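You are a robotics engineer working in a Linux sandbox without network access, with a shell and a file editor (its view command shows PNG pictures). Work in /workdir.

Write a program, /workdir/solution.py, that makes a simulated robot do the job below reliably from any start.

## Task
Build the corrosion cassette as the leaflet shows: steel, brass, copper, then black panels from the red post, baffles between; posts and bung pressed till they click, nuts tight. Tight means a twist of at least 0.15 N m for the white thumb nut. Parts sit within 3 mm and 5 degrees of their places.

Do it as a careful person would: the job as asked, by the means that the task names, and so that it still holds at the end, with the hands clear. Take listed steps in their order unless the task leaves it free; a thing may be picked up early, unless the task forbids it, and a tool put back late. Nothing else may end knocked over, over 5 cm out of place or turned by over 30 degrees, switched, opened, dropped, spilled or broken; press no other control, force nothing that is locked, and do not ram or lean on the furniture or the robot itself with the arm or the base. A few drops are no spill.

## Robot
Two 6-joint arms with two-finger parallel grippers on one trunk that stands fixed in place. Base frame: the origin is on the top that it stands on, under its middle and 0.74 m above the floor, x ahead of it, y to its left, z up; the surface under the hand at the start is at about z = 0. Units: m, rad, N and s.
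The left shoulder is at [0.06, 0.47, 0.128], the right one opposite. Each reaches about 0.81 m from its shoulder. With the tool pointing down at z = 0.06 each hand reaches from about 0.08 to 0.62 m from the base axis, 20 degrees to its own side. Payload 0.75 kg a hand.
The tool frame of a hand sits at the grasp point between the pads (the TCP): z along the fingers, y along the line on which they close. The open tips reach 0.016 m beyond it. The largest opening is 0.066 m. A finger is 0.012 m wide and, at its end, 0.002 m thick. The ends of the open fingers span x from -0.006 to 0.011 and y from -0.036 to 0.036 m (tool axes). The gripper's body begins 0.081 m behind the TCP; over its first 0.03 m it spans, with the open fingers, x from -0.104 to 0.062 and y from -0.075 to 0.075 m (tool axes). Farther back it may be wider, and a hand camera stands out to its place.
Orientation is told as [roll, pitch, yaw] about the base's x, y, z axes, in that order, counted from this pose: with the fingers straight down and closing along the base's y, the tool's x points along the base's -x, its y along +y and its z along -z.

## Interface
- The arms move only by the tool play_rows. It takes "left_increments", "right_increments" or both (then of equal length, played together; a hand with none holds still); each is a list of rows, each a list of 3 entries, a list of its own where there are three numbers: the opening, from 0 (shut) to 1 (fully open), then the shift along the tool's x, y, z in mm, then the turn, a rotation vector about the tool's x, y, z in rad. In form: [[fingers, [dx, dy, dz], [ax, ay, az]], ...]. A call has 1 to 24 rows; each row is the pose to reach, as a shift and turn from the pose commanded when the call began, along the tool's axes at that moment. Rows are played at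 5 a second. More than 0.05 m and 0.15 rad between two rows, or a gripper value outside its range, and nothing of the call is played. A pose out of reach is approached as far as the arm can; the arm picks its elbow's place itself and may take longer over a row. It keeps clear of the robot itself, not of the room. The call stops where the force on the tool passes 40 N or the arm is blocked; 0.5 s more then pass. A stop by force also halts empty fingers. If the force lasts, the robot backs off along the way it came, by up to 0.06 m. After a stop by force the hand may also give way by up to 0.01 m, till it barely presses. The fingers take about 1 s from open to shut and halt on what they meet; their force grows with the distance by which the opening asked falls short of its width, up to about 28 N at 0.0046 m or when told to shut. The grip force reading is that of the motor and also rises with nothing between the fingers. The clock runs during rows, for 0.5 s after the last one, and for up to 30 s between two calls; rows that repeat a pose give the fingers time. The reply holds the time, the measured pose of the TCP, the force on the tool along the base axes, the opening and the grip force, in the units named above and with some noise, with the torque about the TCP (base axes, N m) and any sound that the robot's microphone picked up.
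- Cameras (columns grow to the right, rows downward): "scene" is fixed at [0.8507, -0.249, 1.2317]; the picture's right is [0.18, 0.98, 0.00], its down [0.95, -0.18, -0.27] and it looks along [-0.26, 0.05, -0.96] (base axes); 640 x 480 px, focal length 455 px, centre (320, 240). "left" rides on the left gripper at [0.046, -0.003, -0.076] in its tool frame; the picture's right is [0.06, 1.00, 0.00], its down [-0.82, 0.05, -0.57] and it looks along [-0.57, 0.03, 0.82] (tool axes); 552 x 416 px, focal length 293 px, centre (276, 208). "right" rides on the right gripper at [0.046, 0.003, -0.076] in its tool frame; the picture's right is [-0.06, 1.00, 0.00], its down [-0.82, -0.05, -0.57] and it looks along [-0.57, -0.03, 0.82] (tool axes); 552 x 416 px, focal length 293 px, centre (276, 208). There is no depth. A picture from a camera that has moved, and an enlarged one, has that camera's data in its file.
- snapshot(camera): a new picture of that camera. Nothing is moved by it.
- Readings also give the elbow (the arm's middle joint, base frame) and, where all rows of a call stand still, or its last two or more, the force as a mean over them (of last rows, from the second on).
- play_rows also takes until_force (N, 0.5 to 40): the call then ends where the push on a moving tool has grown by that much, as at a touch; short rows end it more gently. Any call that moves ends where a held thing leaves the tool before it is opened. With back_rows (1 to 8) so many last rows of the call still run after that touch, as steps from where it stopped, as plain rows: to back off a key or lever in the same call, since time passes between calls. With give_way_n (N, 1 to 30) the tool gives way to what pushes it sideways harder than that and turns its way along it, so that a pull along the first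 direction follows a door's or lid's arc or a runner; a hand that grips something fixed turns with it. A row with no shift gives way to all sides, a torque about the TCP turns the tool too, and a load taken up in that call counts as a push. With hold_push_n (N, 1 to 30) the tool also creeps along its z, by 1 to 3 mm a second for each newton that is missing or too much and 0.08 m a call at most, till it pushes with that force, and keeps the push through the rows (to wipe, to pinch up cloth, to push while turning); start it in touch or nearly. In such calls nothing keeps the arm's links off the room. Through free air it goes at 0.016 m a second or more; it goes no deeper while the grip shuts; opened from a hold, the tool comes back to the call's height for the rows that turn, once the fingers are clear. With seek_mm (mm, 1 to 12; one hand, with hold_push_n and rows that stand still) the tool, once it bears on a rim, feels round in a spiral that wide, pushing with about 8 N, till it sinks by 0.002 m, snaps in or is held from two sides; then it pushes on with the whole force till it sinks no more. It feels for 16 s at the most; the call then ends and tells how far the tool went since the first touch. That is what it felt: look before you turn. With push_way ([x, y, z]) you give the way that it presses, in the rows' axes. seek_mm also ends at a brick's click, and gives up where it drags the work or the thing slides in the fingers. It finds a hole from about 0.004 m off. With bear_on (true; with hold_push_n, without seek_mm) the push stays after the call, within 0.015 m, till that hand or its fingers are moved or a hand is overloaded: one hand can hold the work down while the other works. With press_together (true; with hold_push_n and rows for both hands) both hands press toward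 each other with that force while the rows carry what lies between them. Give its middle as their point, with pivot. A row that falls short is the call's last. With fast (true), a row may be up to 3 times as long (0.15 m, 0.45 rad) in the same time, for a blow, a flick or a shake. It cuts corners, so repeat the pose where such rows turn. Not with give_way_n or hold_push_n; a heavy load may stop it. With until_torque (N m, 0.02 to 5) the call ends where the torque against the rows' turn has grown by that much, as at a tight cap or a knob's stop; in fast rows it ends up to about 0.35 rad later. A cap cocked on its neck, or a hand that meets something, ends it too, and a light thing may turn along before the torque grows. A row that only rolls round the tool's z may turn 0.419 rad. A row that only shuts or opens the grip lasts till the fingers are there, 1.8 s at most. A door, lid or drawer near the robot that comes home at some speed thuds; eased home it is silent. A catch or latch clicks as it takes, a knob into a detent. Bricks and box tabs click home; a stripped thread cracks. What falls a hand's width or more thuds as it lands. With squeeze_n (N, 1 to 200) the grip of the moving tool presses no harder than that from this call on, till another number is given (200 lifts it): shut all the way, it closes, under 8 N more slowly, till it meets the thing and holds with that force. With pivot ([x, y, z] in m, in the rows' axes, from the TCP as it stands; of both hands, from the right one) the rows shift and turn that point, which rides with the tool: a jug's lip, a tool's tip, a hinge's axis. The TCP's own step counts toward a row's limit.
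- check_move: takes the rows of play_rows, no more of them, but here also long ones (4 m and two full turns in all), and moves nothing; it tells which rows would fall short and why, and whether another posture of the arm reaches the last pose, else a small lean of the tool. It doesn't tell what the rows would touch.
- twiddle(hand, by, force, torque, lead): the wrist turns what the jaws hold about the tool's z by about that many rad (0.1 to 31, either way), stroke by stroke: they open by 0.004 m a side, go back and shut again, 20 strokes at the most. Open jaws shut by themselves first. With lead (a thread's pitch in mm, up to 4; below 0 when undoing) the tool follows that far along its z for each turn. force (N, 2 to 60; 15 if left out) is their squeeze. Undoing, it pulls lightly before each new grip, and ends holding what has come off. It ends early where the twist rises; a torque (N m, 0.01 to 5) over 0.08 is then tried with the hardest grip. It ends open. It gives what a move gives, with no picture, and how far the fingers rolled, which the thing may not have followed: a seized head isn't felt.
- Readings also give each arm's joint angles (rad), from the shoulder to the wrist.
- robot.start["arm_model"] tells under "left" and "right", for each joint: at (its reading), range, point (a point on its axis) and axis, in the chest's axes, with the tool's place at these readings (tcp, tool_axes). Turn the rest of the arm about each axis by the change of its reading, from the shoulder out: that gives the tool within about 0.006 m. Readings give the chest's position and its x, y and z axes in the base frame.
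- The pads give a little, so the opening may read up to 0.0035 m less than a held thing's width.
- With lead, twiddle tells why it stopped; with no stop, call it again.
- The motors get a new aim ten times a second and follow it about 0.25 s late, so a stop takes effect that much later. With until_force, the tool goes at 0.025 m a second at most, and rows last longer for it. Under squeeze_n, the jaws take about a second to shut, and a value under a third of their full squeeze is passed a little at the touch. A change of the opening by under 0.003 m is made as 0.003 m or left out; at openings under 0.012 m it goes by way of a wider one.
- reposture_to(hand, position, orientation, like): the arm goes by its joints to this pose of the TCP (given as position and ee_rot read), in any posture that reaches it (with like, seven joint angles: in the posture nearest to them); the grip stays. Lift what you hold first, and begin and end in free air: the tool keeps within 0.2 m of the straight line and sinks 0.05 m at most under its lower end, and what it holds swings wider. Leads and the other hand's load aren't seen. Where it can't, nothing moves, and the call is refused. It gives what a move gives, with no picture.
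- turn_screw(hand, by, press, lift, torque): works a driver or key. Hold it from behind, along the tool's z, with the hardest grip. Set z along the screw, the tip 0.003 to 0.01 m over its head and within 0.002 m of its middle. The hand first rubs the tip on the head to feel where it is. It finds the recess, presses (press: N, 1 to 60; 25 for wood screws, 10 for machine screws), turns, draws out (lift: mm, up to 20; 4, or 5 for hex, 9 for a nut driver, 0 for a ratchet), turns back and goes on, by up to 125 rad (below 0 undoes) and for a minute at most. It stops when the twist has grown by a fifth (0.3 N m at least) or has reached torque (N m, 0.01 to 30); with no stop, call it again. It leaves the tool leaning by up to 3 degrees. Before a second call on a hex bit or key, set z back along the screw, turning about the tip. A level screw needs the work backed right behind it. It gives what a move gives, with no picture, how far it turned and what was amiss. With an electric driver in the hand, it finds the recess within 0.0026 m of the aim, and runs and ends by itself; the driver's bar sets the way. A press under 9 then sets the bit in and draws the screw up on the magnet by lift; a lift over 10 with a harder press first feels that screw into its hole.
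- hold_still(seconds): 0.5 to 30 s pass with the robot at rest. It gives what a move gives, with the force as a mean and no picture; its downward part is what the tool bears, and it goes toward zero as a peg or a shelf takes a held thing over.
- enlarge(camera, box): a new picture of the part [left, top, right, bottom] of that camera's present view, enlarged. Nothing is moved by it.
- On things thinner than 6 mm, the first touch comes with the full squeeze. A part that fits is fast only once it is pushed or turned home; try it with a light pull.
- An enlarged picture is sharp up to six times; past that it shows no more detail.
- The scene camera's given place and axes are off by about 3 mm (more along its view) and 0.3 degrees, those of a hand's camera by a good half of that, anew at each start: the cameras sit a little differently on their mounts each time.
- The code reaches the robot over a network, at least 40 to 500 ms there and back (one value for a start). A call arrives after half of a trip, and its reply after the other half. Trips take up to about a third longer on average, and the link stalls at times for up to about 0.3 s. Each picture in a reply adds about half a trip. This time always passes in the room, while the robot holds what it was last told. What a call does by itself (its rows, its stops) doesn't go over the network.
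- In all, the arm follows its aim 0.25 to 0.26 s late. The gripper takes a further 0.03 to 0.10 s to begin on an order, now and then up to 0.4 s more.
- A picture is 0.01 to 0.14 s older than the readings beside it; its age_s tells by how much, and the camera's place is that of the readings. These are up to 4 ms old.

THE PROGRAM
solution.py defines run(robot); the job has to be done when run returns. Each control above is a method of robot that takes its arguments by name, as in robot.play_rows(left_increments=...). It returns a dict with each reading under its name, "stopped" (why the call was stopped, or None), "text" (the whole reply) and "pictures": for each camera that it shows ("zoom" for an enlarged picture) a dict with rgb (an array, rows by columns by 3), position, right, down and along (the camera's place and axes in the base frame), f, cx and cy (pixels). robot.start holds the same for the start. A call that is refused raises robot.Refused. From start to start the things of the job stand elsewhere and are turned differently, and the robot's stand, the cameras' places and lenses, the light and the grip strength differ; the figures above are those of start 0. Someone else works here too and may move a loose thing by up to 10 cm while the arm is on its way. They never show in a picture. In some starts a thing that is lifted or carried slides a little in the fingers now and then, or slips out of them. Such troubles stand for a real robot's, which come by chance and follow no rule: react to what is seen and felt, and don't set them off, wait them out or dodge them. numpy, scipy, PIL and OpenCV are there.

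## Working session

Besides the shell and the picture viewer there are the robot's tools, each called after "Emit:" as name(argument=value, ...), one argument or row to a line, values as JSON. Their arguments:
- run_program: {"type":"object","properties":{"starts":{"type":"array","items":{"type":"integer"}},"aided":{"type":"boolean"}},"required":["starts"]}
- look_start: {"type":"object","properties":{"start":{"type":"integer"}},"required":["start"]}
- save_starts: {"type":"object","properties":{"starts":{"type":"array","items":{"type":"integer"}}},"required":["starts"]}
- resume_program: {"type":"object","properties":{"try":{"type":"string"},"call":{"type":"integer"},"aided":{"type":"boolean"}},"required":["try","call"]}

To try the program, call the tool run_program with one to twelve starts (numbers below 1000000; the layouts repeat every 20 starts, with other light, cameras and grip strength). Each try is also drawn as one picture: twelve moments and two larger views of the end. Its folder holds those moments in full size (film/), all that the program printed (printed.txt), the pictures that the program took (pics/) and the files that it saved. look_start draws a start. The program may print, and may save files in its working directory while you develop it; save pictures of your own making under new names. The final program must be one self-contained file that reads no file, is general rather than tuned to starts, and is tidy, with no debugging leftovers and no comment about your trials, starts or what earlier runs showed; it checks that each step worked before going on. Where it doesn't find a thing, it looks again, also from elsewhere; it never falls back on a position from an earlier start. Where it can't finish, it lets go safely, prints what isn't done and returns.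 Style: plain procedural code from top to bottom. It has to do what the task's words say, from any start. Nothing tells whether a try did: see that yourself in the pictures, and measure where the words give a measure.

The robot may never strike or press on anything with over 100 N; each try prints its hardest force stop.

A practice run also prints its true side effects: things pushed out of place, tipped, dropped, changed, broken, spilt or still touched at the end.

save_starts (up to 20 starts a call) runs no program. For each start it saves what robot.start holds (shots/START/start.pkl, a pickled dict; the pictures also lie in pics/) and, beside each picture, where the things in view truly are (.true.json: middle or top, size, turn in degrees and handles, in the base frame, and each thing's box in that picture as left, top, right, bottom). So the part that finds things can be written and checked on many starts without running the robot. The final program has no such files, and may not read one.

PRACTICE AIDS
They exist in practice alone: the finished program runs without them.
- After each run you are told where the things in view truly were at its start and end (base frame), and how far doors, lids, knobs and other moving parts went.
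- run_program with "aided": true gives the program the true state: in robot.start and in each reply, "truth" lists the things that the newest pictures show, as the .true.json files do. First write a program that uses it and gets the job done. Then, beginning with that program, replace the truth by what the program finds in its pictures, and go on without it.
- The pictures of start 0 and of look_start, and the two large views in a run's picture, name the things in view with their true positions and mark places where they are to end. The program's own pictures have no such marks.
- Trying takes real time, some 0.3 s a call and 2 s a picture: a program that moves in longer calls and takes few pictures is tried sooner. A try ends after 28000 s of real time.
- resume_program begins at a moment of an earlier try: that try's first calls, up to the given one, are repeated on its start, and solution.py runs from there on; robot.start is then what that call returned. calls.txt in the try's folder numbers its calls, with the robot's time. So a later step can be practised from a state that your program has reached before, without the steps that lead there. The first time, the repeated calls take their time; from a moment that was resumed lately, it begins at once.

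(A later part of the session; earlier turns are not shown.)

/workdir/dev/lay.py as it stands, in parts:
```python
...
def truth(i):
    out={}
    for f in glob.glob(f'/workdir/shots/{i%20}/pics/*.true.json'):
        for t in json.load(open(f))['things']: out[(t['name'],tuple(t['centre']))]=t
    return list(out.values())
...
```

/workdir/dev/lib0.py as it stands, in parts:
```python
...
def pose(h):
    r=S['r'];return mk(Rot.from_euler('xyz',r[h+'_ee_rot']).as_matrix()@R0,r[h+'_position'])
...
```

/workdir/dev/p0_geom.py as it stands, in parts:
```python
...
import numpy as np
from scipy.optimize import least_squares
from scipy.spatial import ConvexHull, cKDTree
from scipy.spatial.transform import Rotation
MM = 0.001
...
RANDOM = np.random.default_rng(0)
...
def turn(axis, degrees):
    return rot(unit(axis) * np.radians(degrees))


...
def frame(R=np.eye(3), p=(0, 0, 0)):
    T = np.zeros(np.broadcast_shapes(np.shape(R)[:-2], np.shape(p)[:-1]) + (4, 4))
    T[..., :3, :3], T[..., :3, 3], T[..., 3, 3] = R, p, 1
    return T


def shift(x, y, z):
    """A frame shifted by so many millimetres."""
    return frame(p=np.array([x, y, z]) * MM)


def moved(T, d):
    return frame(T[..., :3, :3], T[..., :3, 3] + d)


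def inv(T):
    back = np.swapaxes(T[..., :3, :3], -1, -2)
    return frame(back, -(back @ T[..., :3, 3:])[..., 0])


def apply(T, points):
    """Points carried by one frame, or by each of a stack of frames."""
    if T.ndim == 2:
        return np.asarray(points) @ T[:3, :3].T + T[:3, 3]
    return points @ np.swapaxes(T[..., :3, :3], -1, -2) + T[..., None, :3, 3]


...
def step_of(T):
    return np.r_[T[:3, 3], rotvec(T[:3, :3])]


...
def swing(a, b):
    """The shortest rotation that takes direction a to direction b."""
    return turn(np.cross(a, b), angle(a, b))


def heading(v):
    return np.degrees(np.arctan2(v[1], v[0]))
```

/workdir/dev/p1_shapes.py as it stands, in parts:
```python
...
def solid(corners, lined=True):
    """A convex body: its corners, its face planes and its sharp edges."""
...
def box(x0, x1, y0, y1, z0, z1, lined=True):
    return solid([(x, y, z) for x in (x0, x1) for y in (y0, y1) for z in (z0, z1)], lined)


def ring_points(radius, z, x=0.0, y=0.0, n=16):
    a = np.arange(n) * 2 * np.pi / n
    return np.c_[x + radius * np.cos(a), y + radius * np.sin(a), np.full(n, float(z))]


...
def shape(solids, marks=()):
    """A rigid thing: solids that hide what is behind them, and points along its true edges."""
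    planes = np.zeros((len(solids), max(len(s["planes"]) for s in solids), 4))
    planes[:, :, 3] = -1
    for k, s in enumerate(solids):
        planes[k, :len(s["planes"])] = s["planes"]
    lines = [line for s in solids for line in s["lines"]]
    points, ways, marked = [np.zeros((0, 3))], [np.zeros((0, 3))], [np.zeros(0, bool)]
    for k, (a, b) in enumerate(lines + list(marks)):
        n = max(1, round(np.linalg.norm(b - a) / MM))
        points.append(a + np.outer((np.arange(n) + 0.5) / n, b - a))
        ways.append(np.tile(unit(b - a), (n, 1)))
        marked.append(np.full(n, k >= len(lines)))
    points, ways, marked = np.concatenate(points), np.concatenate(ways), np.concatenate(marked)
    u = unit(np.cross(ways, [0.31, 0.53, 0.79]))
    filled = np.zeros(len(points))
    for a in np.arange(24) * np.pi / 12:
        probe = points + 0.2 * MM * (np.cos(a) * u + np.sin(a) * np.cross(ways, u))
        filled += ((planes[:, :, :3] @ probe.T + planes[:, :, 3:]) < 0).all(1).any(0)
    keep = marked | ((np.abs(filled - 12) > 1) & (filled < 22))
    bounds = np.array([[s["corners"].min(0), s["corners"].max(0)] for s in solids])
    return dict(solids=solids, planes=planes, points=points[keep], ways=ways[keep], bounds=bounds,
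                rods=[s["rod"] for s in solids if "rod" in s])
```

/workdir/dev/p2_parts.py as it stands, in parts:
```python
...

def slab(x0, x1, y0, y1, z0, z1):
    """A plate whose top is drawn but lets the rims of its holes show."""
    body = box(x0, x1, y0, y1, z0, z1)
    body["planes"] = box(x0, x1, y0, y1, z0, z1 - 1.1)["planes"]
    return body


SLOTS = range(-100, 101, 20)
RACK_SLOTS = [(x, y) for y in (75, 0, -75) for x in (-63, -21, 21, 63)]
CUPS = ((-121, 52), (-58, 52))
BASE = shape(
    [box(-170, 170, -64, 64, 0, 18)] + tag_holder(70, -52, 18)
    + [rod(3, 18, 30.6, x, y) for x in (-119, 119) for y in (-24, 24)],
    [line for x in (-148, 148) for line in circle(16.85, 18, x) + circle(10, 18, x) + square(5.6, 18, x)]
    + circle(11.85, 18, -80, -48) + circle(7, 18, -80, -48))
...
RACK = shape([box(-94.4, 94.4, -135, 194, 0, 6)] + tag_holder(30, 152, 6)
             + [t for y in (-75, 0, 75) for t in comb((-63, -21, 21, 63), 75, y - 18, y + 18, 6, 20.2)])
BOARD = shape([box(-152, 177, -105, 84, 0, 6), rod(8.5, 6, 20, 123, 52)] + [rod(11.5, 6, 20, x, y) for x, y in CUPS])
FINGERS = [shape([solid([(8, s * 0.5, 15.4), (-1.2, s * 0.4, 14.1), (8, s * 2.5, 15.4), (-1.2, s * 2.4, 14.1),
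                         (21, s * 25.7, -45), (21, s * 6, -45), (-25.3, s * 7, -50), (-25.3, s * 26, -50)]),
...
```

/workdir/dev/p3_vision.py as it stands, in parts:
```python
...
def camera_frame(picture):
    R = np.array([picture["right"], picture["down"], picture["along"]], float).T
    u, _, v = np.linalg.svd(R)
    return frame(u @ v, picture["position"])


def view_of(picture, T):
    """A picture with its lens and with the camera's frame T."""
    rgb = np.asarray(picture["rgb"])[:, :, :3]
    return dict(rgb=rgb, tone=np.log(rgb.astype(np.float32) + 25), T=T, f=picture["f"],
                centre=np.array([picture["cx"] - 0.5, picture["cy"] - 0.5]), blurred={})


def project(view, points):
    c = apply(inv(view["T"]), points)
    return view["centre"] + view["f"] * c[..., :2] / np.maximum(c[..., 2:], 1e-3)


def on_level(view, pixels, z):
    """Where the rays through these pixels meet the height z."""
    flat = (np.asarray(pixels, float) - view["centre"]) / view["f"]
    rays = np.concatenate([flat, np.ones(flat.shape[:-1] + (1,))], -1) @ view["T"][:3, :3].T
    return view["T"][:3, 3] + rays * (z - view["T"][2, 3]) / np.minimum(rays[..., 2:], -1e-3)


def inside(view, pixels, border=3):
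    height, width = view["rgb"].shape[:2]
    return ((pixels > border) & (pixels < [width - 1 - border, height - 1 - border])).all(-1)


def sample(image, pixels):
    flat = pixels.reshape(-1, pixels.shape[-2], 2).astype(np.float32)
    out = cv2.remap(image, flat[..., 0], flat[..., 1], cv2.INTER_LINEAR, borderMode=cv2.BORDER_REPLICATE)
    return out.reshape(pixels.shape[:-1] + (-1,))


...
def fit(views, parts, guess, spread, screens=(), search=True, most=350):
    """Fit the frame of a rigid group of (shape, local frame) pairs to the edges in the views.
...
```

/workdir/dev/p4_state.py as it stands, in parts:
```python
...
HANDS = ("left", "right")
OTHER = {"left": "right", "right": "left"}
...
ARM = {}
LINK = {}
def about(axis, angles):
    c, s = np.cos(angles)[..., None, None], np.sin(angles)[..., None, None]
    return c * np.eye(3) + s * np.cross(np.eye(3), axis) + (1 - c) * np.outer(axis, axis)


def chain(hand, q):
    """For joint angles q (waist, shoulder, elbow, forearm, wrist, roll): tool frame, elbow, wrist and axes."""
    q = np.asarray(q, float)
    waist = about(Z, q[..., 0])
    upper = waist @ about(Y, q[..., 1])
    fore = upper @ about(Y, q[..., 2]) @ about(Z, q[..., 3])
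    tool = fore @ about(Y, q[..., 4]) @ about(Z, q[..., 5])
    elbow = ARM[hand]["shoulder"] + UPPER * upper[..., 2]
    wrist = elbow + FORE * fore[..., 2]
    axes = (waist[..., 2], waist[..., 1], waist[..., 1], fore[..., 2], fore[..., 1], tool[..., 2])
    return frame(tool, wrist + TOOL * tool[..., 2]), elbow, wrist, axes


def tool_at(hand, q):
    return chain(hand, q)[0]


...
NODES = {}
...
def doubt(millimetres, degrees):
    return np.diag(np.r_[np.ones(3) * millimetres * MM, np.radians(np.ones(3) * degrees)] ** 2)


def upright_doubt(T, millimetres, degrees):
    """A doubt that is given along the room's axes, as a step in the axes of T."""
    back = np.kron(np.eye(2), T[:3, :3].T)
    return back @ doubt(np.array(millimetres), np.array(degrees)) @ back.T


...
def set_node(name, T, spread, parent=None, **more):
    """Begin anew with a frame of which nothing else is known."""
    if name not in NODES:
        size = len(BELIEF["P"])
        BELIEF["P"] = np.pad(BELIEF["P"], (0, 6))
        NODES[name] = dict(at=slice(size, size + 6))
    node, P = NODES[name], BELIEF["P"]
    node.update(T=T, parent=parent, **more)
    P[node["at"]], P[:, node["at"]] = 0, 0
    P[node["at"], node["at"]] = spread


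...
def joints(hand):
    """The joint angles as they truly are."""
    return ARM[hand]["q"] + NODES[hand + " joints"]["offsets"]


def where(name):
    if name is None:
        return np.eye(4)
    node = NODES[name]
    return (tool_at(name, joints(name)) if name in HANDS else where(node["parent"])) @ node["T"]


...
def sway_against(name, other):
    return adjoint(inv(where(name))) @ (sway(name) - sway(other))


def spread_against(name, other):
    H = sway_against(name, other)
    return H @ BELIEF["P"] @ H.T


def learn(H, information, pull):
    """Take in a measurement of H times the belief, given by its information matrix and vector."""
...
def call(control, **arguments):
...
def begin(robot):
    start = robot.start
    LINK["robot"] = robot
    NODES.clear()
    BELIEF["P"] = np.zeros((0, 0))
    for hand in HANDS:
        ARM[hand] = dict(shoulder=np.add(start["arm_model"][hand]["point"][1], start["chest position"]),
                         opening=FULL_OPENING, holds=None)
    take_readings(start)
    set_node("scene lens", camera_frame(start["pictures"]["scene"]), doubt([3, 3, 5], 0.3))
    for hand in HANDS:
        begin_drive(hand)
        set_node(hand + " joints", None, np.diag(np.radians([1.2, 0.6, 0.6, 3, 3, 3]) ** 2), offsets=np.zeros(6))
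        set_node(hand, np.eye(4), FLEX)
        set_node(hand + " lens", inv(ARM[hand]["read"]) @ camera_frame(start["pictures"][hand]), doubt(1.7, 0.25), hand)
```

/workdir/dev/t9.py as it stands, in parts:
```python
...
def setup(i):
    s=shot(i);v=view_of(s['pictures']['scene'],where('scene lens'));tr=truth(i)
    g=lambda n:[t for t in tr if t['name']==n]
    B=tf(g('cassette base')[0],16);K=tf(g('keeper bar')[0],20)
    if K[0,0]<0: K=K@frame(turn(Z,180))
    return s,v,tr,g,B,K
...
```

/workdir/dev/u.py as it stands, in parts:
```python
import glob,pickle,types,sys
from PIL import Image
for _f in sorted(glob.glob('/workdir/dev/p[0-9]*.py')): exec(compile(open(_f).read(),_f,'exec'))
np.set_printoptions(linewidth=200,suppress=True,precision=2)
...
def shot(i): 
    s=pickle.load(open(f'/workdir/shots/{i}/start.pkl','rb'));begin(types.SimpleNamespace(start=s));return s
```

View /workdir/pics/a.png

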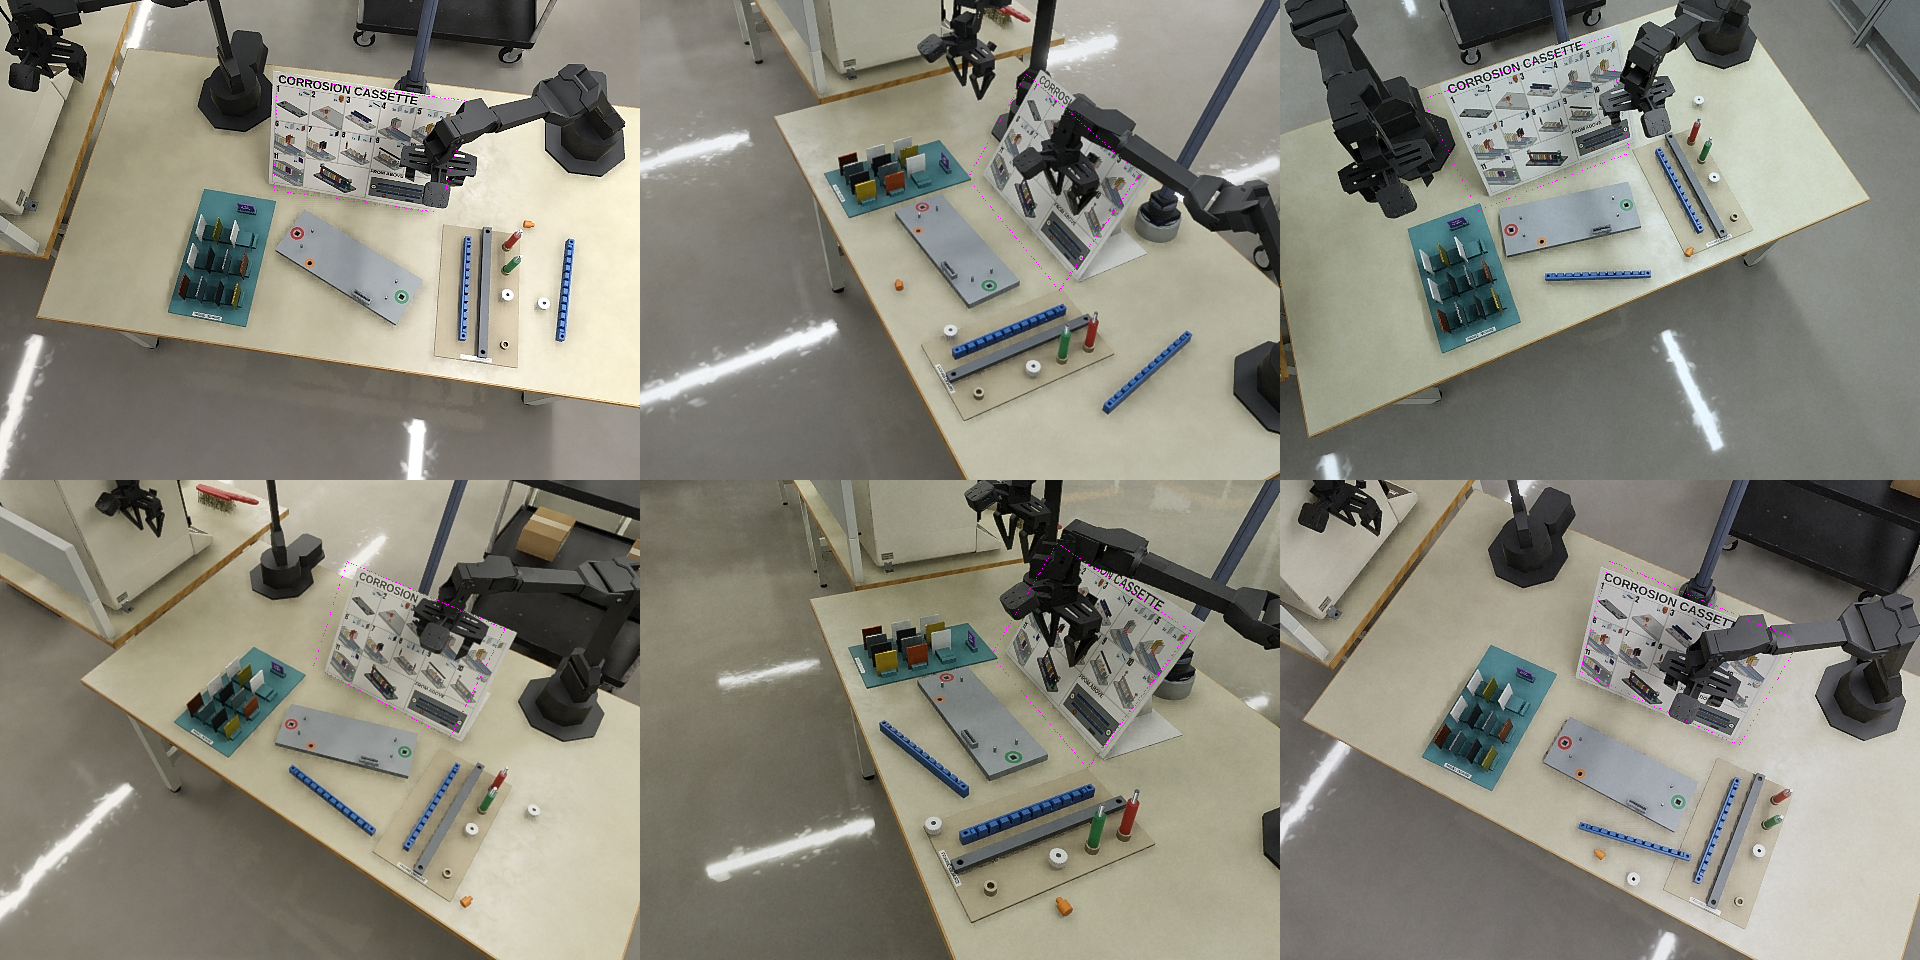

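```bash
cd /workdir/dev
python3 - <<'EOF'
s=open('p2_parts.py').read()
a=s.index('def slab');b=s.index('SLOTS = range')
s=s[:a]+s[b:]
s=s[:s.index('FINGERS = ')]
s+='''SHEET = frame(turn(Y, -30))
LEAFLET = shape([solid(apply(SHEET, [(x, y, z) for x in (-3, 0) for y in (-210, 210) for z in (1, 298)]))])

FINGER_SECTIONS = ((15.4, -1.2, 8, 0.4, 2.5), (-36.5, -22, 22, 6.5, 26), (-56, -27, 26, 8, 27.5))
FINGERS = [shape([solid([(x, side * y, z) for z, x0, x1, y0, y1 in FINGER_SECTIONS for x in (x0, x1) for y in (y0, y1)]),
                  box(-19, 18, side * 8, side * 27.5, -77, -56)]) for side in (-1, 1)]
FINGERTIPS = [shape([solid([(x, side * y, z) for x, y, z in (
    (8, 0.5, 15.4), (-1.2, 0.4, 14.1), (8, 2.5, 15.4), (-1.2, 2.4, 14.1),
    (16.6, 17.9, -24.6), (16.6, 4.1, -24.6), (-15.8, 4.4, -24.6), (-15.8, 16.6, -24.6))])]) for side in (-1, 1)]
GRIPPER = shape([box(-19, 18, -75, 75, -101, -77), box(-40, 28, -23, 23, -137, -86), box(18, 44, -5, 5, -93, -84),
                 solid([(x, y, z) for y in (-11, 11) for x, z in ((40, -84), (53, -75), (62, -87), (49, -96))]),
                 solid([(x, y, z) for y in (-24, 24) for x, z in ((-104, -94), (-117, -117), (-76, -138), (-66, -113))]),
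                 box(-76, -40, -15, 15, -136, -113), box(-30, 30, -30, 30, -215, -137)])
LINKS = [shape([box(-28, 28, -35, 35, -25, length + 25)]) for length in (306, 300)]
'''
open('p2_parts.py','w').write(s)
s=open('p1_shapes.py').read()
s+='''

def skin(form, spacing):
    """Points spread over the surface of a shape, about so many millimetres apart."""
    points = []
    for body in form["solids"]:
        for a, b, c in body["corners"][ConvexHull(body["corners"]).simplices]:
            n = int(2 * max(np.linalg.norm(b - a), np.linalg.norm(c - a), np.linalg.norm(c - b)) / (spacing * MM)) + 1
            i, j = np.triu_indices(n + 1)
            points.append(a + np.outer(i, b - a) / n + np.outer(j - i, c - a) / n)
    points = np.concatenate([body["corners"] for body in form["solids"]] + points)
    return points[np.sort(np.unique(np.floor(points / (spacing * MM) + 0.37), axis=0, return_index=True)[1])]
'''
open('p1_shapes.py','w').write(s)
s=open('p0_geom.py').read()
s=s.replace("from scipy.optimize import least_squares\n","from scipy.ndimage import distance_transform_edt\nfrom scipy.optimize import linear_sum_assignment\n")
open('p0_geom.py','w').write(s)
s=open('u.py').read().replace("from PIL import Image","from PIL import Image\nfrom scipy.optimize import least_squares")
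open('u.py','w').write(s)
EOF
cat > p6_room.py <<'EOF'


# ---------------------------------------------------------------- the room: what stands where, and how much space is left

GRID_CORNER, GRID_SIZE = np.array([-0.05, -0.8]), (900, 1600)
REACHES = np.array([0, 1, 2, 3, 5, 7, 10, 14, 20, 30, 45, 65], np.int16)
ROOM = {}
FINGER_SKINS = [np.r_[near[near[:, 2] > -20 * MM], far[far[:, 2] <= -20 * MM]]
                for near, far in ((skin(finger, 6), skin(finger, 14)) for finger in FINGERS)]
GRIPPER_SKIN = skin(GRIPPER, 22)


def things(but=(), held=True):
    """The shapes and frames of everything that is known to be there."""
    return [(node["form"], where(name)) for name, node in NODES.items()
            if node.get("known") and name not in but and (held or node["parent"] not in HANDS)]


def finger_things(hand, forms=FINGERS):
    return [(form, where(hand) @ frame(p=side * ARM[hand]["width"] / 2 * Y)) for form, side in zip(forms, (-1, 1))]


def arm_things(hand):
    _, elbow, wrist, _ = chain(hand, joints(hand))
    ends = ((ARM[hand]["shoulder"], elbow), (elbow, wrist))
    return (finger_things(hand) + [(GRIPPER, where(hand))]
            + [(form, frame(swing(Z, b - a), a)) for form, (a, b) in zip(LINKS, ends)])


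def map_room(but=()):
    """Draw the heights of all that stands still, and the greatest height within each of several reaches."""
    heights = np.zeros(GRID_SIZE, np.int16)
    for form, T in things(but, held=False):
        for body in form["solids"]:
            corners = (apply(T, body["corners"])[:, :2] - GRID_CORNER) / MM
            low, high = np.clip([np.floor(corners.min(0)), np.ceil(corners.max(0)) + 1], 0, GRID_SIZE).astype(int)
            cells = np.stack(np.mgrid[low[0]:high[0], low[1]:high[1]], -1) * MM + GRID_CORNER
            normals = body["planes"][:, :3] @ T[:3, :3].T + 1e-9 * Z
            limits = (normals @ T[:3, 3] - body["planes"][:, 3] - cells @ normals[:, :2].T) / normals[:, 2]
            top, bottom = limits[..., normals[:, 2] > 0].min(-1), limits[..., normals[:, 2] < 0].max(-1)
            patch = heights[low[0]:high[0], low[1]:high[1]]
            patch[:] = np.maximum(patch, np.where(top > bottom, np.rint(top / MM), 0))
    layers = [heights]
    for reach in range(1, REACHES[-1] + 1):
        heights = cv2.dilate(heights, cv2.getStructuringElement(cv2.MORPH_RECT if reach % 2 else cv2.MORPH_CROSS, (3, 3)))
        if reach in REACHES:
            layers.append(heights)
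    ROOM["relief"] = np.stack(layers, -1).reshape(-1, len(REACHES))


def relief_at(points):
    cells = np.clip(np.rint((points[..., :2] - GRID_CORNER) / MM).astype(np.int32), 0, np.subtract(GRID_SIZE, 1))
    return ROOM["relief"].take(cells[..., 0] * GRID_SIZE[1] + cells[..., 1], 0)


def room_at(points):
    """About how far each point is from all that stands still; below zero it is inside."""
    above = np.rint(points[..., 2:] / MM).astype(np.int16) - relief_at(points)
    return np.minimum(above, REACHES).max(-1) * MM


def hand_points(opening):
    """Points on a hand, in its tool frame, and the room that each needs round it."""
    fingers = np.concatenate([points + side * opening / 2 * Y for points, side in zip(FINGER_SKINS, (-1, 1))])
    points = np.r_[fingers, GRIPPER_SKIN]
    return points, np.interp(points[:, 2], [-0.12, -0.075, -0.02], [8 * MM, 4 * MM, 0])


def link_points(hand, q):
    _, elbow, wrist, _ = chain(hand, q)
    shoulder = ARM[hand]["shoulder"]
    return np.stack([shoulder + s * (elbow - shoulder) for s in np.linspace(0.4, 1, 5)]
                    + [elbow + s * (wrist - elbow) for s in np.linspace(0.125, 1, 8)], -2)


def load_points(hand):
    """The same as hand_points for the hand as it is now, with what it holds."""
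    points, needs = hand_points(max(ARM[hand]["width"], ARM[hand]["opening"]))
    if ARM[hand]["holds"]:
        node = NODES[ARM[hand]["holds"]]
        more = apply(node["T"], node["kind"]["skin"])
        points, needs = np.r_[points, more], np.r_[needs, np.zeros(len(more))]
    return points, needs


def room_for(hand, q):
    """The least room round an arm and its load, the other arm included, at each set of joint angles."""
    points, needs = load_points(hand)
    links = link_points(hand, q)
    points = np.concatenate([apply(tool_at(hand, q), points), links], -2)
    needs = np.r_[needs, np.full(links.shape[-2], 0.04)]
    room = np.minimum(room_at(points), 0.78 - np.abs(points[..., 1]))
    other = OTHER[hand]
    tree = cKDTree(apply(where(other), load_points(other)[0]))
    room = np.minimum(room, tree.query(points, distance_upper_bound=0.07)[0] - 3 * MM)
    tree = cKDTree(link_points(other, joints(other)))
    room = np.minimum(room, tree.query(points, distance_upper_bound=0.11)[0] - 0.04)
    return (room - needs).min(-1)
EOF
cat > p7_look.py <<'EOF'


# ---------------------------------------------------------------- measuring with the cameras

def plain_view(camera):
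    """The whole field of a camera as it stands, without taking a picture."""
    picture = LINK["robot"].start["pictures"][camera]
    return dict(rgb=picture["rgb"], T=where(camera + " lens"), f=picture["f"],
                centre=np.array([picture["cx"], picture["cy"]]) - 0.5)


def take_picture(camera, corners=None):
    """A new picture, enlarged to hold the given pixels of the whole field."""
    size = np.array(plain_view(camera)["rgb"].shape[1::-1])
    low, high = (0 * size, size) if corners is None else (corners.min(0).clip(0, size), corners.max(0).clip(0, size))
    half = max(1 / 6, ((high - low) / size).max()) * size / 2
    if half[0] > 0.45 * size[0]:
        picture = call("snapshot", camera=camera)["pictures"][camera]
    else:
        middle = np.clip((low + high) / 2, half, size - half)
        edges = np.rint(np.r_[middle - half, middle + half]).astype(int).tolist()
        picture = call("enlarge", camera=camera, box=edges)["pictures"]["zoom"]
    creep = np.eye(4) if camera == "scene" else inv(ARM[camera]["read"] @ ARM[camera]["mount"]) @ camera_frame(picture)
    return dict(view_of(picture, where(camera + " lens") @ creep), camera=camera, creep=creep)


def picture_of(camera, points, margin=0.012):
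    around = (points[:, None] + margin * np.r_[np.eye(3), -np.eye(3)]).reshape(-1, 3)
    return take_picture(camera, project(plain_view(camera), around))


def screens_for(camera, but):
    """All that may hide something from a camera."""
    out = things(but)
    for hand in HANDS:
        out += finger_things(hand) if hand == camera else arm_things(hand)
    return out


def group_of(name):
    """A thing's own shape with the parts that sit fast on it."""
    names = [other for other, node in NODES.items() if node["parent"] == name and node.get("fast")]
    return [name] + names, [(NODES[name]["form"], np.eye(4))] + [(NODES[n]["form"], NODES[n]["T"]) for n in names]


def try_fit(name, view, spread=0, parts=None, screens=None):
    """Fit a thing to a picture without believing it yet."""
    lens = view["camera"] + " lens"
    view["T"] = where(lens) @ view["creep"]
    names, parts = ([name], parts) if parts else group_of(name)
    prior = 2 * spread_against(name, lens) + doubt(0.5, 0.2) + spread
    screens = screens_for(view["camera"], names) if screens is None else screens
    T, information, share, count = fit([view], parts, where(name), prior, screens)
    step = step_of(inv(where(name)) @ T)
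    return dict(name=name, lens=lens, T=T, step=step, information=information, share=share, count=count,
                pull=(information + np.linalg.inv(prior)) @ step)


def believe(found):
    """Take a fit into the belief; no picture is trusted to better than about a tenth of a millimetre."""
    soften = np.linalg.inv(np.eye(6) + found["information"] @ doubt(0.12, 0.08))
    learn(sway_against(found["name"], found["lens"]), soften @ found["information"], soften @ found["pull"])


def measure(name, view, least=0.6):
    """Measure a thing in a picture: True if it is there, False if not, None if it is out of sight."""
    found = try_fit(name, view)
    if found["count"] < 25:
        return None
    if found["share"] >= least:
        believe(found)
    return found["share"] >= least


def corners_of(name):
    return apply(where(name), NODES[name]["form"]["corners"])


def learn_lens(hand):
    """The open fingertips show where the lens sits on its hand."""
    parts = [(form, inv(where(hand)) @ T) for form, T in finger_things(hand, FINGERTIPS)]
    found = try_fit(hand, take_picture(hand), parts=parts, screens=[])
    if found["share"] > 0.5:
        believe(found)
EOF
cat > p8_find.py <<'EOF'


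# ---------------------------------------------------------------- finding things by their colours

TABLE = np.array([0.79, 0.765, 0.69])
COLOURS = dict(  # ranges of hue, saturation and value, once the table has been given its own colour
    red=(-12, 13, 0.4, 1, 0.2, 2), green=(105, 158, 0.2, 1, 0.15, 2), orange=(16, 38, 0.33, 1, 0.5, 2),
    blue=(200, 230, 0.28, 1, 0.2, 2), purple=(238, 310, 0.25, 1, 0.15, 2), teal=(165, 196, 0.24, 1, 0.25, 2),
    brass=(42, 66, 0.42, 1, 0.2, 2), copper=(10, 30, 0.45, 1, 0.1, 1), black=(0, 360, 0, 1, 0, 0.26),
    white=(0, 360, 0, 0.075, 0.66, 2), steel=(0, 360, 0, 0.3, 0.26, 0.72), grey=(150, 290, 0, 0.2, 0.3, 0.72),
    paper=(0, 360, 0, 0.07, 0.55, 2), table=(25, 70, 0.07, 0.25, 0.55, 2), dark=(0, 360, 0, 1, 0, 0.62))
WORK_AREA = np.array([(x, y, 0) for x in np.arange(0.2, 0.75, 0.02) for y in np.arange(-0.66, 0.67, 0.02)])


def survey():
    """The scene camera's view of the work area, put together from enlarged pictures."""
    zoom, tile = 3.2, np.array([200, 150])
    whole = take_picture("scene")
    rgb = cv2.resize(whole["rgb"], None, fx=zoom, fy=zoom, interpolation=cv2.INTER_CUBIC)
    centre = (whole["centre"] + 0.5) * zoom - 0.5
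    pixels = project(whole, WORK_AREA)
    pixels = pixels[inside(whole, pixels)]
    first = np.floor(pixels.min(0))
    for cell in np.unique((pixels - first) // (tile - 4), axis=0):
        part = take_picture("scene", first + cell * (tile - 4) + [0 * tile, tile])
        scale = zoom * whole["f"] / part["f"]
        warp = np.c_[scale * np.eye(2), centre - scale * part["centre"]]
        cv2.warpAffine(part["rgb"], warp, rgb.shape[1::-1], rgb, cv2.INTER_LINEAR, cv2.BORDER_TRANSPARENT)
    view = dict(whole, rgb=rgb, f=zoom * whole["f"], centre=centre)
    balance(view)
    return view


def balance(view):
    """Give a view its colours as hue, saturation and value, by the colour of the table in it."""
    pixels = project(view, WORK_AREA)
    colours = sample(view["rgb"], pixels[None, inside(view, pixels)])[0]
    colours = colours[colours[:, 0] >= np.median(colours[:, 0]) * 0.85]
    white = np.median(colours, 0) / TABLE
    smooth = cv2.GaussianBlur(view["rgb"], (0, 0), 0.8)
    view["hsv"] = cv2.cvtColor((smooth / white).astype(np.float32), cv2.COLOR_RGB2HSV)
    view["masks"] = {}


def mask_of(view, colour):
    if colour not in view["masks"]:
        h0, h1, s0, s1, v0, v1 = COLOURS[colour]
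        h, s, v = cv2.split(view["hsv"])
        mask = ((h - h0) % 360 <= h1 - h0) & (s >= s0) & (s <= s1) & (v >= v0) & (v <= v1)
        view["masks"][colour] = cv2.GaussianBlur(mask.astype(np.float32), (0, 0), view["f"] * 0.6 * MM)
    return view["masks"][colour]


def crop(view, points):
    """The part of a large view round these points."""
    pixels = project(view, points)
    x0, y0 = np.clip(pixels.min(0) - 80, 0, np.array(view["rgb"].shape[1::-1]) - 20).astype(int)
    x1, y1 = np.maximum(pixels.max(0) + 80, [x0 + 20, y0 + 20]).astype(int)
    rgb = view["rgb"][y0:y1, x0:x1]
    return dict(view, rgb=rgb, tone=tone_of(rgb), blurred={}, centre=view["centre"] - [x0, y0])


def likeness(view, pattern, frames):
    """How well a pattern of (points, colour, weight) matches the view at each frame; at most one."""
    total = 0
    for points, colour, weight in pattern:
        pixels = project(view, apply(frames, points))
        total = total + weight * (sample(mask_of(view, colour), pixels)[..., 0] * inside(view, pixels, 0)).mean(-1)
    return total / sum(weight for _, _, weight in pattern if weight > 0)


def hunt(view, pattern, poses, size, rest=None, most=8):
    """Search the work area for a pattern in any of the poses, turned about the upright. Best frames first."""
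    points, colour, _ = pattern[0]
    rows, columns = np.nonzero(mask_of(view, colour)[::2, ::2] > 0.5)
    spots = on_level(view, np.c_[columns, rows] * 2, 0.02)
    pixels = np.c_[columns, rows][(np.abs(spots - WORK_AREA.mean(0)) < [0.34, 0.72, 1]).all(1)] * 2
    if not len(pixels):
        return []
    count = 12000
    frames = frame(about(Z, RANDOM.uniform(0, 2 * np.pi, count))) @ poses[RANDOM.integers(len(poses), size=count)]
    anchors = apply(frames, points[RANDOM.integers(len(points), size=count), None])[:, 0]
    spots = on_level(view, pixels[RANDOM.integers(len(pixels), size=count)], anchors[:, 2:])
    frames = moved(frames, (spots - anchors) * [1, 1, 0])
    for step, keep in ((0, 400), (8, 250), (6, 150), (4, 100), (3, 80), (2, 60), (1.5, 60), (1, 60), (0.6, 60)):
        tries = np.repeat(frames[:, None], 14 if step else 1, 1)
        noise = RANDOM.normal(size=tries.shape[:2] + (3,)) * step * MM
        noise[:, 0] = 0
        tries[..., :3, :3] = about(Z, noise[..., 2] / size) @ tries[..., :3, :3]
        tries[..., :2, 3] += noise[..., :2]
        tries = rest(tries) if rest else tries
        scores = likeness(view, pattern, tries.reshape(-1, 4, 4)).reshape(tries.shape[:2])
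        frames, scores = tries[np.arange(len(tries)), scores.argmax(1)], scores.max(1)
        order = np.argsort(-scores)
        cells = np.c_[frames[order, :2, 3] // (0.7 * size), np.rint(frames[order, :3, :3].reshape(-1, 9) * 1.4)]
        order = order[np.sort(np.unique(cells, axis=0, return_index=True)[1])][:keep]
        frames, scores = frames[order], scores[order]
    return list(zip(frames, scores))[:most]


def patch(xs, ys, zs):
    return np.array([(x, y, z) for x in xs for y in ys for z in zs]) * MM


def set_fixture(name, form, view, pattern, pose, size):
    """Find one of the large things that stand flat on the table."""
    for T, score in hunt(view, pattern, pose[None], size, most=3):
        set_node(name, T, upright_doubt(T, [8, 8, 0.15], [0.03, 0.03, 2]), form=form, known=score > 0.45)
        if NODES[name]["known"] and measure(name, crop(view, corners_of(name)), 0.45):
            return True
        NODES[name]["known"] = False
    return False


def find_fixtures(view):
    """Find the base by its rings, the two boards by their colours and the leaflet by its paper."""
    base = [(ring_points(13.4, 18, -148) * MM, "red", 1), (ring_points(13.4, 18, 148) * MM, "green", 1),
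            (ring_points(9.4, 18, -80, -48) * MM, "orange", 1), (patch(range(-120, 121, 30), (-55, 0, 55), [18]), "table", -1)]
    rim = np.r_[patch((-88, 88), range(-120, 190, 20), [6]), patch(range(-80, 81, 20), (188,), [6])]
    beyond = np.r_[patch((-104, 104), range(-120, 190, 20), [0]), patch(range(-80, 81, 20), (-146, 204), [0])]
    rack = [(rim, "teal", 2), (beyond, "teal", -2), (patch((18, 30, 42), [152], (30, 42)), "purple", 0.5)]
    board = [(patch([x], [y], range(28, 85, 6)), colour, 1) for (x, y), colour in zip(CUPS, ("red", "green"))]
    board += [(patch(range(-135, 136, 15), (-6, 6), [26]), "table", -1), (patch(range(-135, 136, 15), (-6, 6), [26]), "blue", -1)]
    border = np.r_[patch([0], (-205, 205), range(10, 290, 20)), patch([0], range(-200, 201, 20), (6, 292))]
    beyond = np.r_[patch([0], (-220, 220), range(10, 200, 20)), patch([0], range(-200, 201, 20), (-14,))]
    leaflet = [(apply(SHEET, border), "paper", 2), (apply(SHEET, beyond), "table", 1),
               (apply(SHEET, patch([0], range(45, 190, 20), (25, 40, 55))), "dark", 1)]
    return all([set_fixture("base", BASE, view, base, np.eye(4), 0.15), set_fixture("rack", RACK, view, rack, np.eye(4), 0.15),
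                set_fixture("board", BOARD, view, board, np.eye(4), 0.1),
                set_fixture("leaflet", LEAFLET, view, leaflet, np.eye(4), 0.2)])
EOF
python3 - <<'EOF'
s=open('p3_vision.py').read()
s=s.replace('''def view_of(picture, T):''','''def tone_of(rgb):
    return np.log(rgb.astype(np.float32) + 25)


def view_of(picture, T):''').replace("tone=np.log(rgb.astype(np.float32) + 25), T=T","tone=tone_of(rgb), T=T")
s=s.replace("    c = apply(inv(view[\"T\"]), points)\n","    c = apply(inv(view[\"T\"]), points)\n")
open('p3_vision.py','w').write(s)
s=open('p1_shapes.py').read()
s=s.replace('''                rods=[s["rod"] for s in solids if "rod" in s])''','''                corners=np.concatenate([s["corners"] for s in solids]), rods=[s["rod"] for s in solids if "rod" in s])''')
s=s.replace('''np.concatenate([body["corners"] for body in form["solids"]] + points)''','''np.concatenate([form["corners"]] + points)''')
open('p1_shapes.py','w').write(s)
s=open('p4_state.py').read()
s=s.replace('''        set_node(hand + " lens", inv(ARM[hand]["read"]) @ camera_frame(start["pictures"][hand]), doubt(1.7, 0.25), hand)''','''        ARM[hand]["mount"] = inv(ARM[hand]["read"]) @ camera_frame(start["pictures"][hand])
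        set_node(hand + " lens", ARM[hand]["mount"], doubt(1.7, 0.25), hand)''')
s=s.replace('''    node.update(T=T, parent=parent, **more)''','''    node.update(T=T, parent=parent, **more)''')
open('p4_state.py','w').write(s)
EOF
cat > t10.py <<'EOF'
exec(open('u.py').read())
from lay import truth
import time
def fake(i):
    s=shot(i);p=dict(s['pictures']['scene']);k=2
    p['rgb']=cv2.resize(p['rgb'],None,fx=k,fy=k,interpolation=cv2.INTER_CUBIC);p['f']*=k;p['cx']*=k;p['cy']*=k
    v=dict(view_of(p,where('scene lens')),camera='scene',creep=np.eye(4));balance(v);return s,v
if __name__=='__main__':
  print(len(hand_points(0)[0]),len(GRIPPER_SKIN))
  for i in range(20):
    t=time.time();s,v=fake(i);find_fixtures(v);o=f'{i} '
    tr={t['name']:t for t in truth(i)}
    for n,m,l in(('base','cassette base',(0,0,0)),('rack','purple lot tag',(30,152,0)),('board','keeper bar',(0,0,0)),('leaflet',None,(0,0,0))):
        if not NODES.get(n,{}).get('known'): o+=n+' LOST ';continue
        T=where(n)@shift(*l)
        o+=f"{n} {np.round((T[:2,3]-(tr[m]['centre'][:2] if m else 0))*1e3)} {(heading(T[:3,0])-(tr[m]['yaw'] if m else 0)+90)%180-90:.1f} "
    print(o,round(time.time()-t,1))
EOF
python3 t10.py
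```

```text
363 124
0 base [ -5. -14.] 0.1 rack [ -4. -13.] 0.1 board [-12. -14.] -0.2 leaflet [304. -14.] -3.5  1.8
1 base [-4. -5.] 0.3 rack [-4. -3.] -0.5 board [-11.  -6.] -0.3 leaflet [281. -43.] -0.1  1.5
2 base [3. 4.] 0.1 rack [2. 5.] -0.4 board [-4.  5.] -0.4 leaflet [ 269. -144.] 1.2  1.7
3 base [ 1. -5.] -0.0 rack [ 1. -4.] -0.1 board [-4. -5.] 0.0 leaflet [ 277. -127.] 0.1  1.7
4 base [ 3. -0.] -0.4 rack [249. -61.] -0.1 board [-3.  0.] 0.0 leaflet [330.  39.] 3.4  1.7
5 base [-1.  1.] -0.7 rack [-2.  0.] -0.3 board [-8.  4.] -0.2 leaflet [300.  95.] 0.9  1.5
6 base LOST rack [ 2. -0.] -0.3 board [-3.  5.] -0.3 leaflet [265.  15.] -2.2  1.2
7 base [3. 1.] 0.1 rack [2. 2.] -0.4 board [-4.  1.] -0.1 leaflet [237.   3.] 0.2  1.4
8 base [9. 1.] -0.2 rack [10.  0.] 0.4 board [2. 2.] 0.3 leaflet [322.  -3.] -4.4  1.6
9 base [ 7. -6.] 0.1 rack [ 8. -6.] -0.2 board [ 2. -5.] -0.0 leaflet [322. -25.] 1.7  1.6
10 base [-0.  5.] -0.1 rack [-1.  7.] -0.2 board [-7.  5.] -0.2 leaflet [272. -61.] 0.5  1.5
11 base [7. 1.] 0.1 rack [8. 1.] 0.2 board [-4.  4.] 0.2 leaflet [261. -33.] 0.8  1.5
12 base [-3.  1.] 0.0 rack [-3.  3.] -0.1 board [-9.  0.] -0.2 leaflet [295.  69.] 0.1  1.6
13 base [  3. -10.] -0.7 rack [  2. -10.] 0.2 board [ -4. -12.] -0.6 leaflet LOST  1.7
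14 base [1. 1.] 0.2 rack [-0.  3.] -0.2 board [-6.  2.] -0.5 leaflet [258.  49.] 4.5  1.7
15 base [ 6. -3.] -0.2 rack [ 7. -2.] 0.4 board [-2. -3.] 0.2 leaflet [ 269. -138.] 1.6  1.5
16 base [0. 0.] -0.1 rack [-0.  0.] -0.0 board [-5.  1.] -0.2 leaflet [271. -78.] 0.3  1.4
17 base [ 6. -3.] 0.1 rack [ 6. -3.] 0.2 board [-3. -1.] 0.1 leaflet [278.  -2.] 1.1  1.4
18 base [3. 0.] -0.5 rack [4. 2.] -0.3 board [-5.  1.] 0.0 leaflet [269. -20.] 1.4  1.4
19 base [-3.  4.] -0.4 rack [-6.  7.] -0.5 board [-8.  2.] -0.5 leaflet [311.  35.] 0.9  1.5
```

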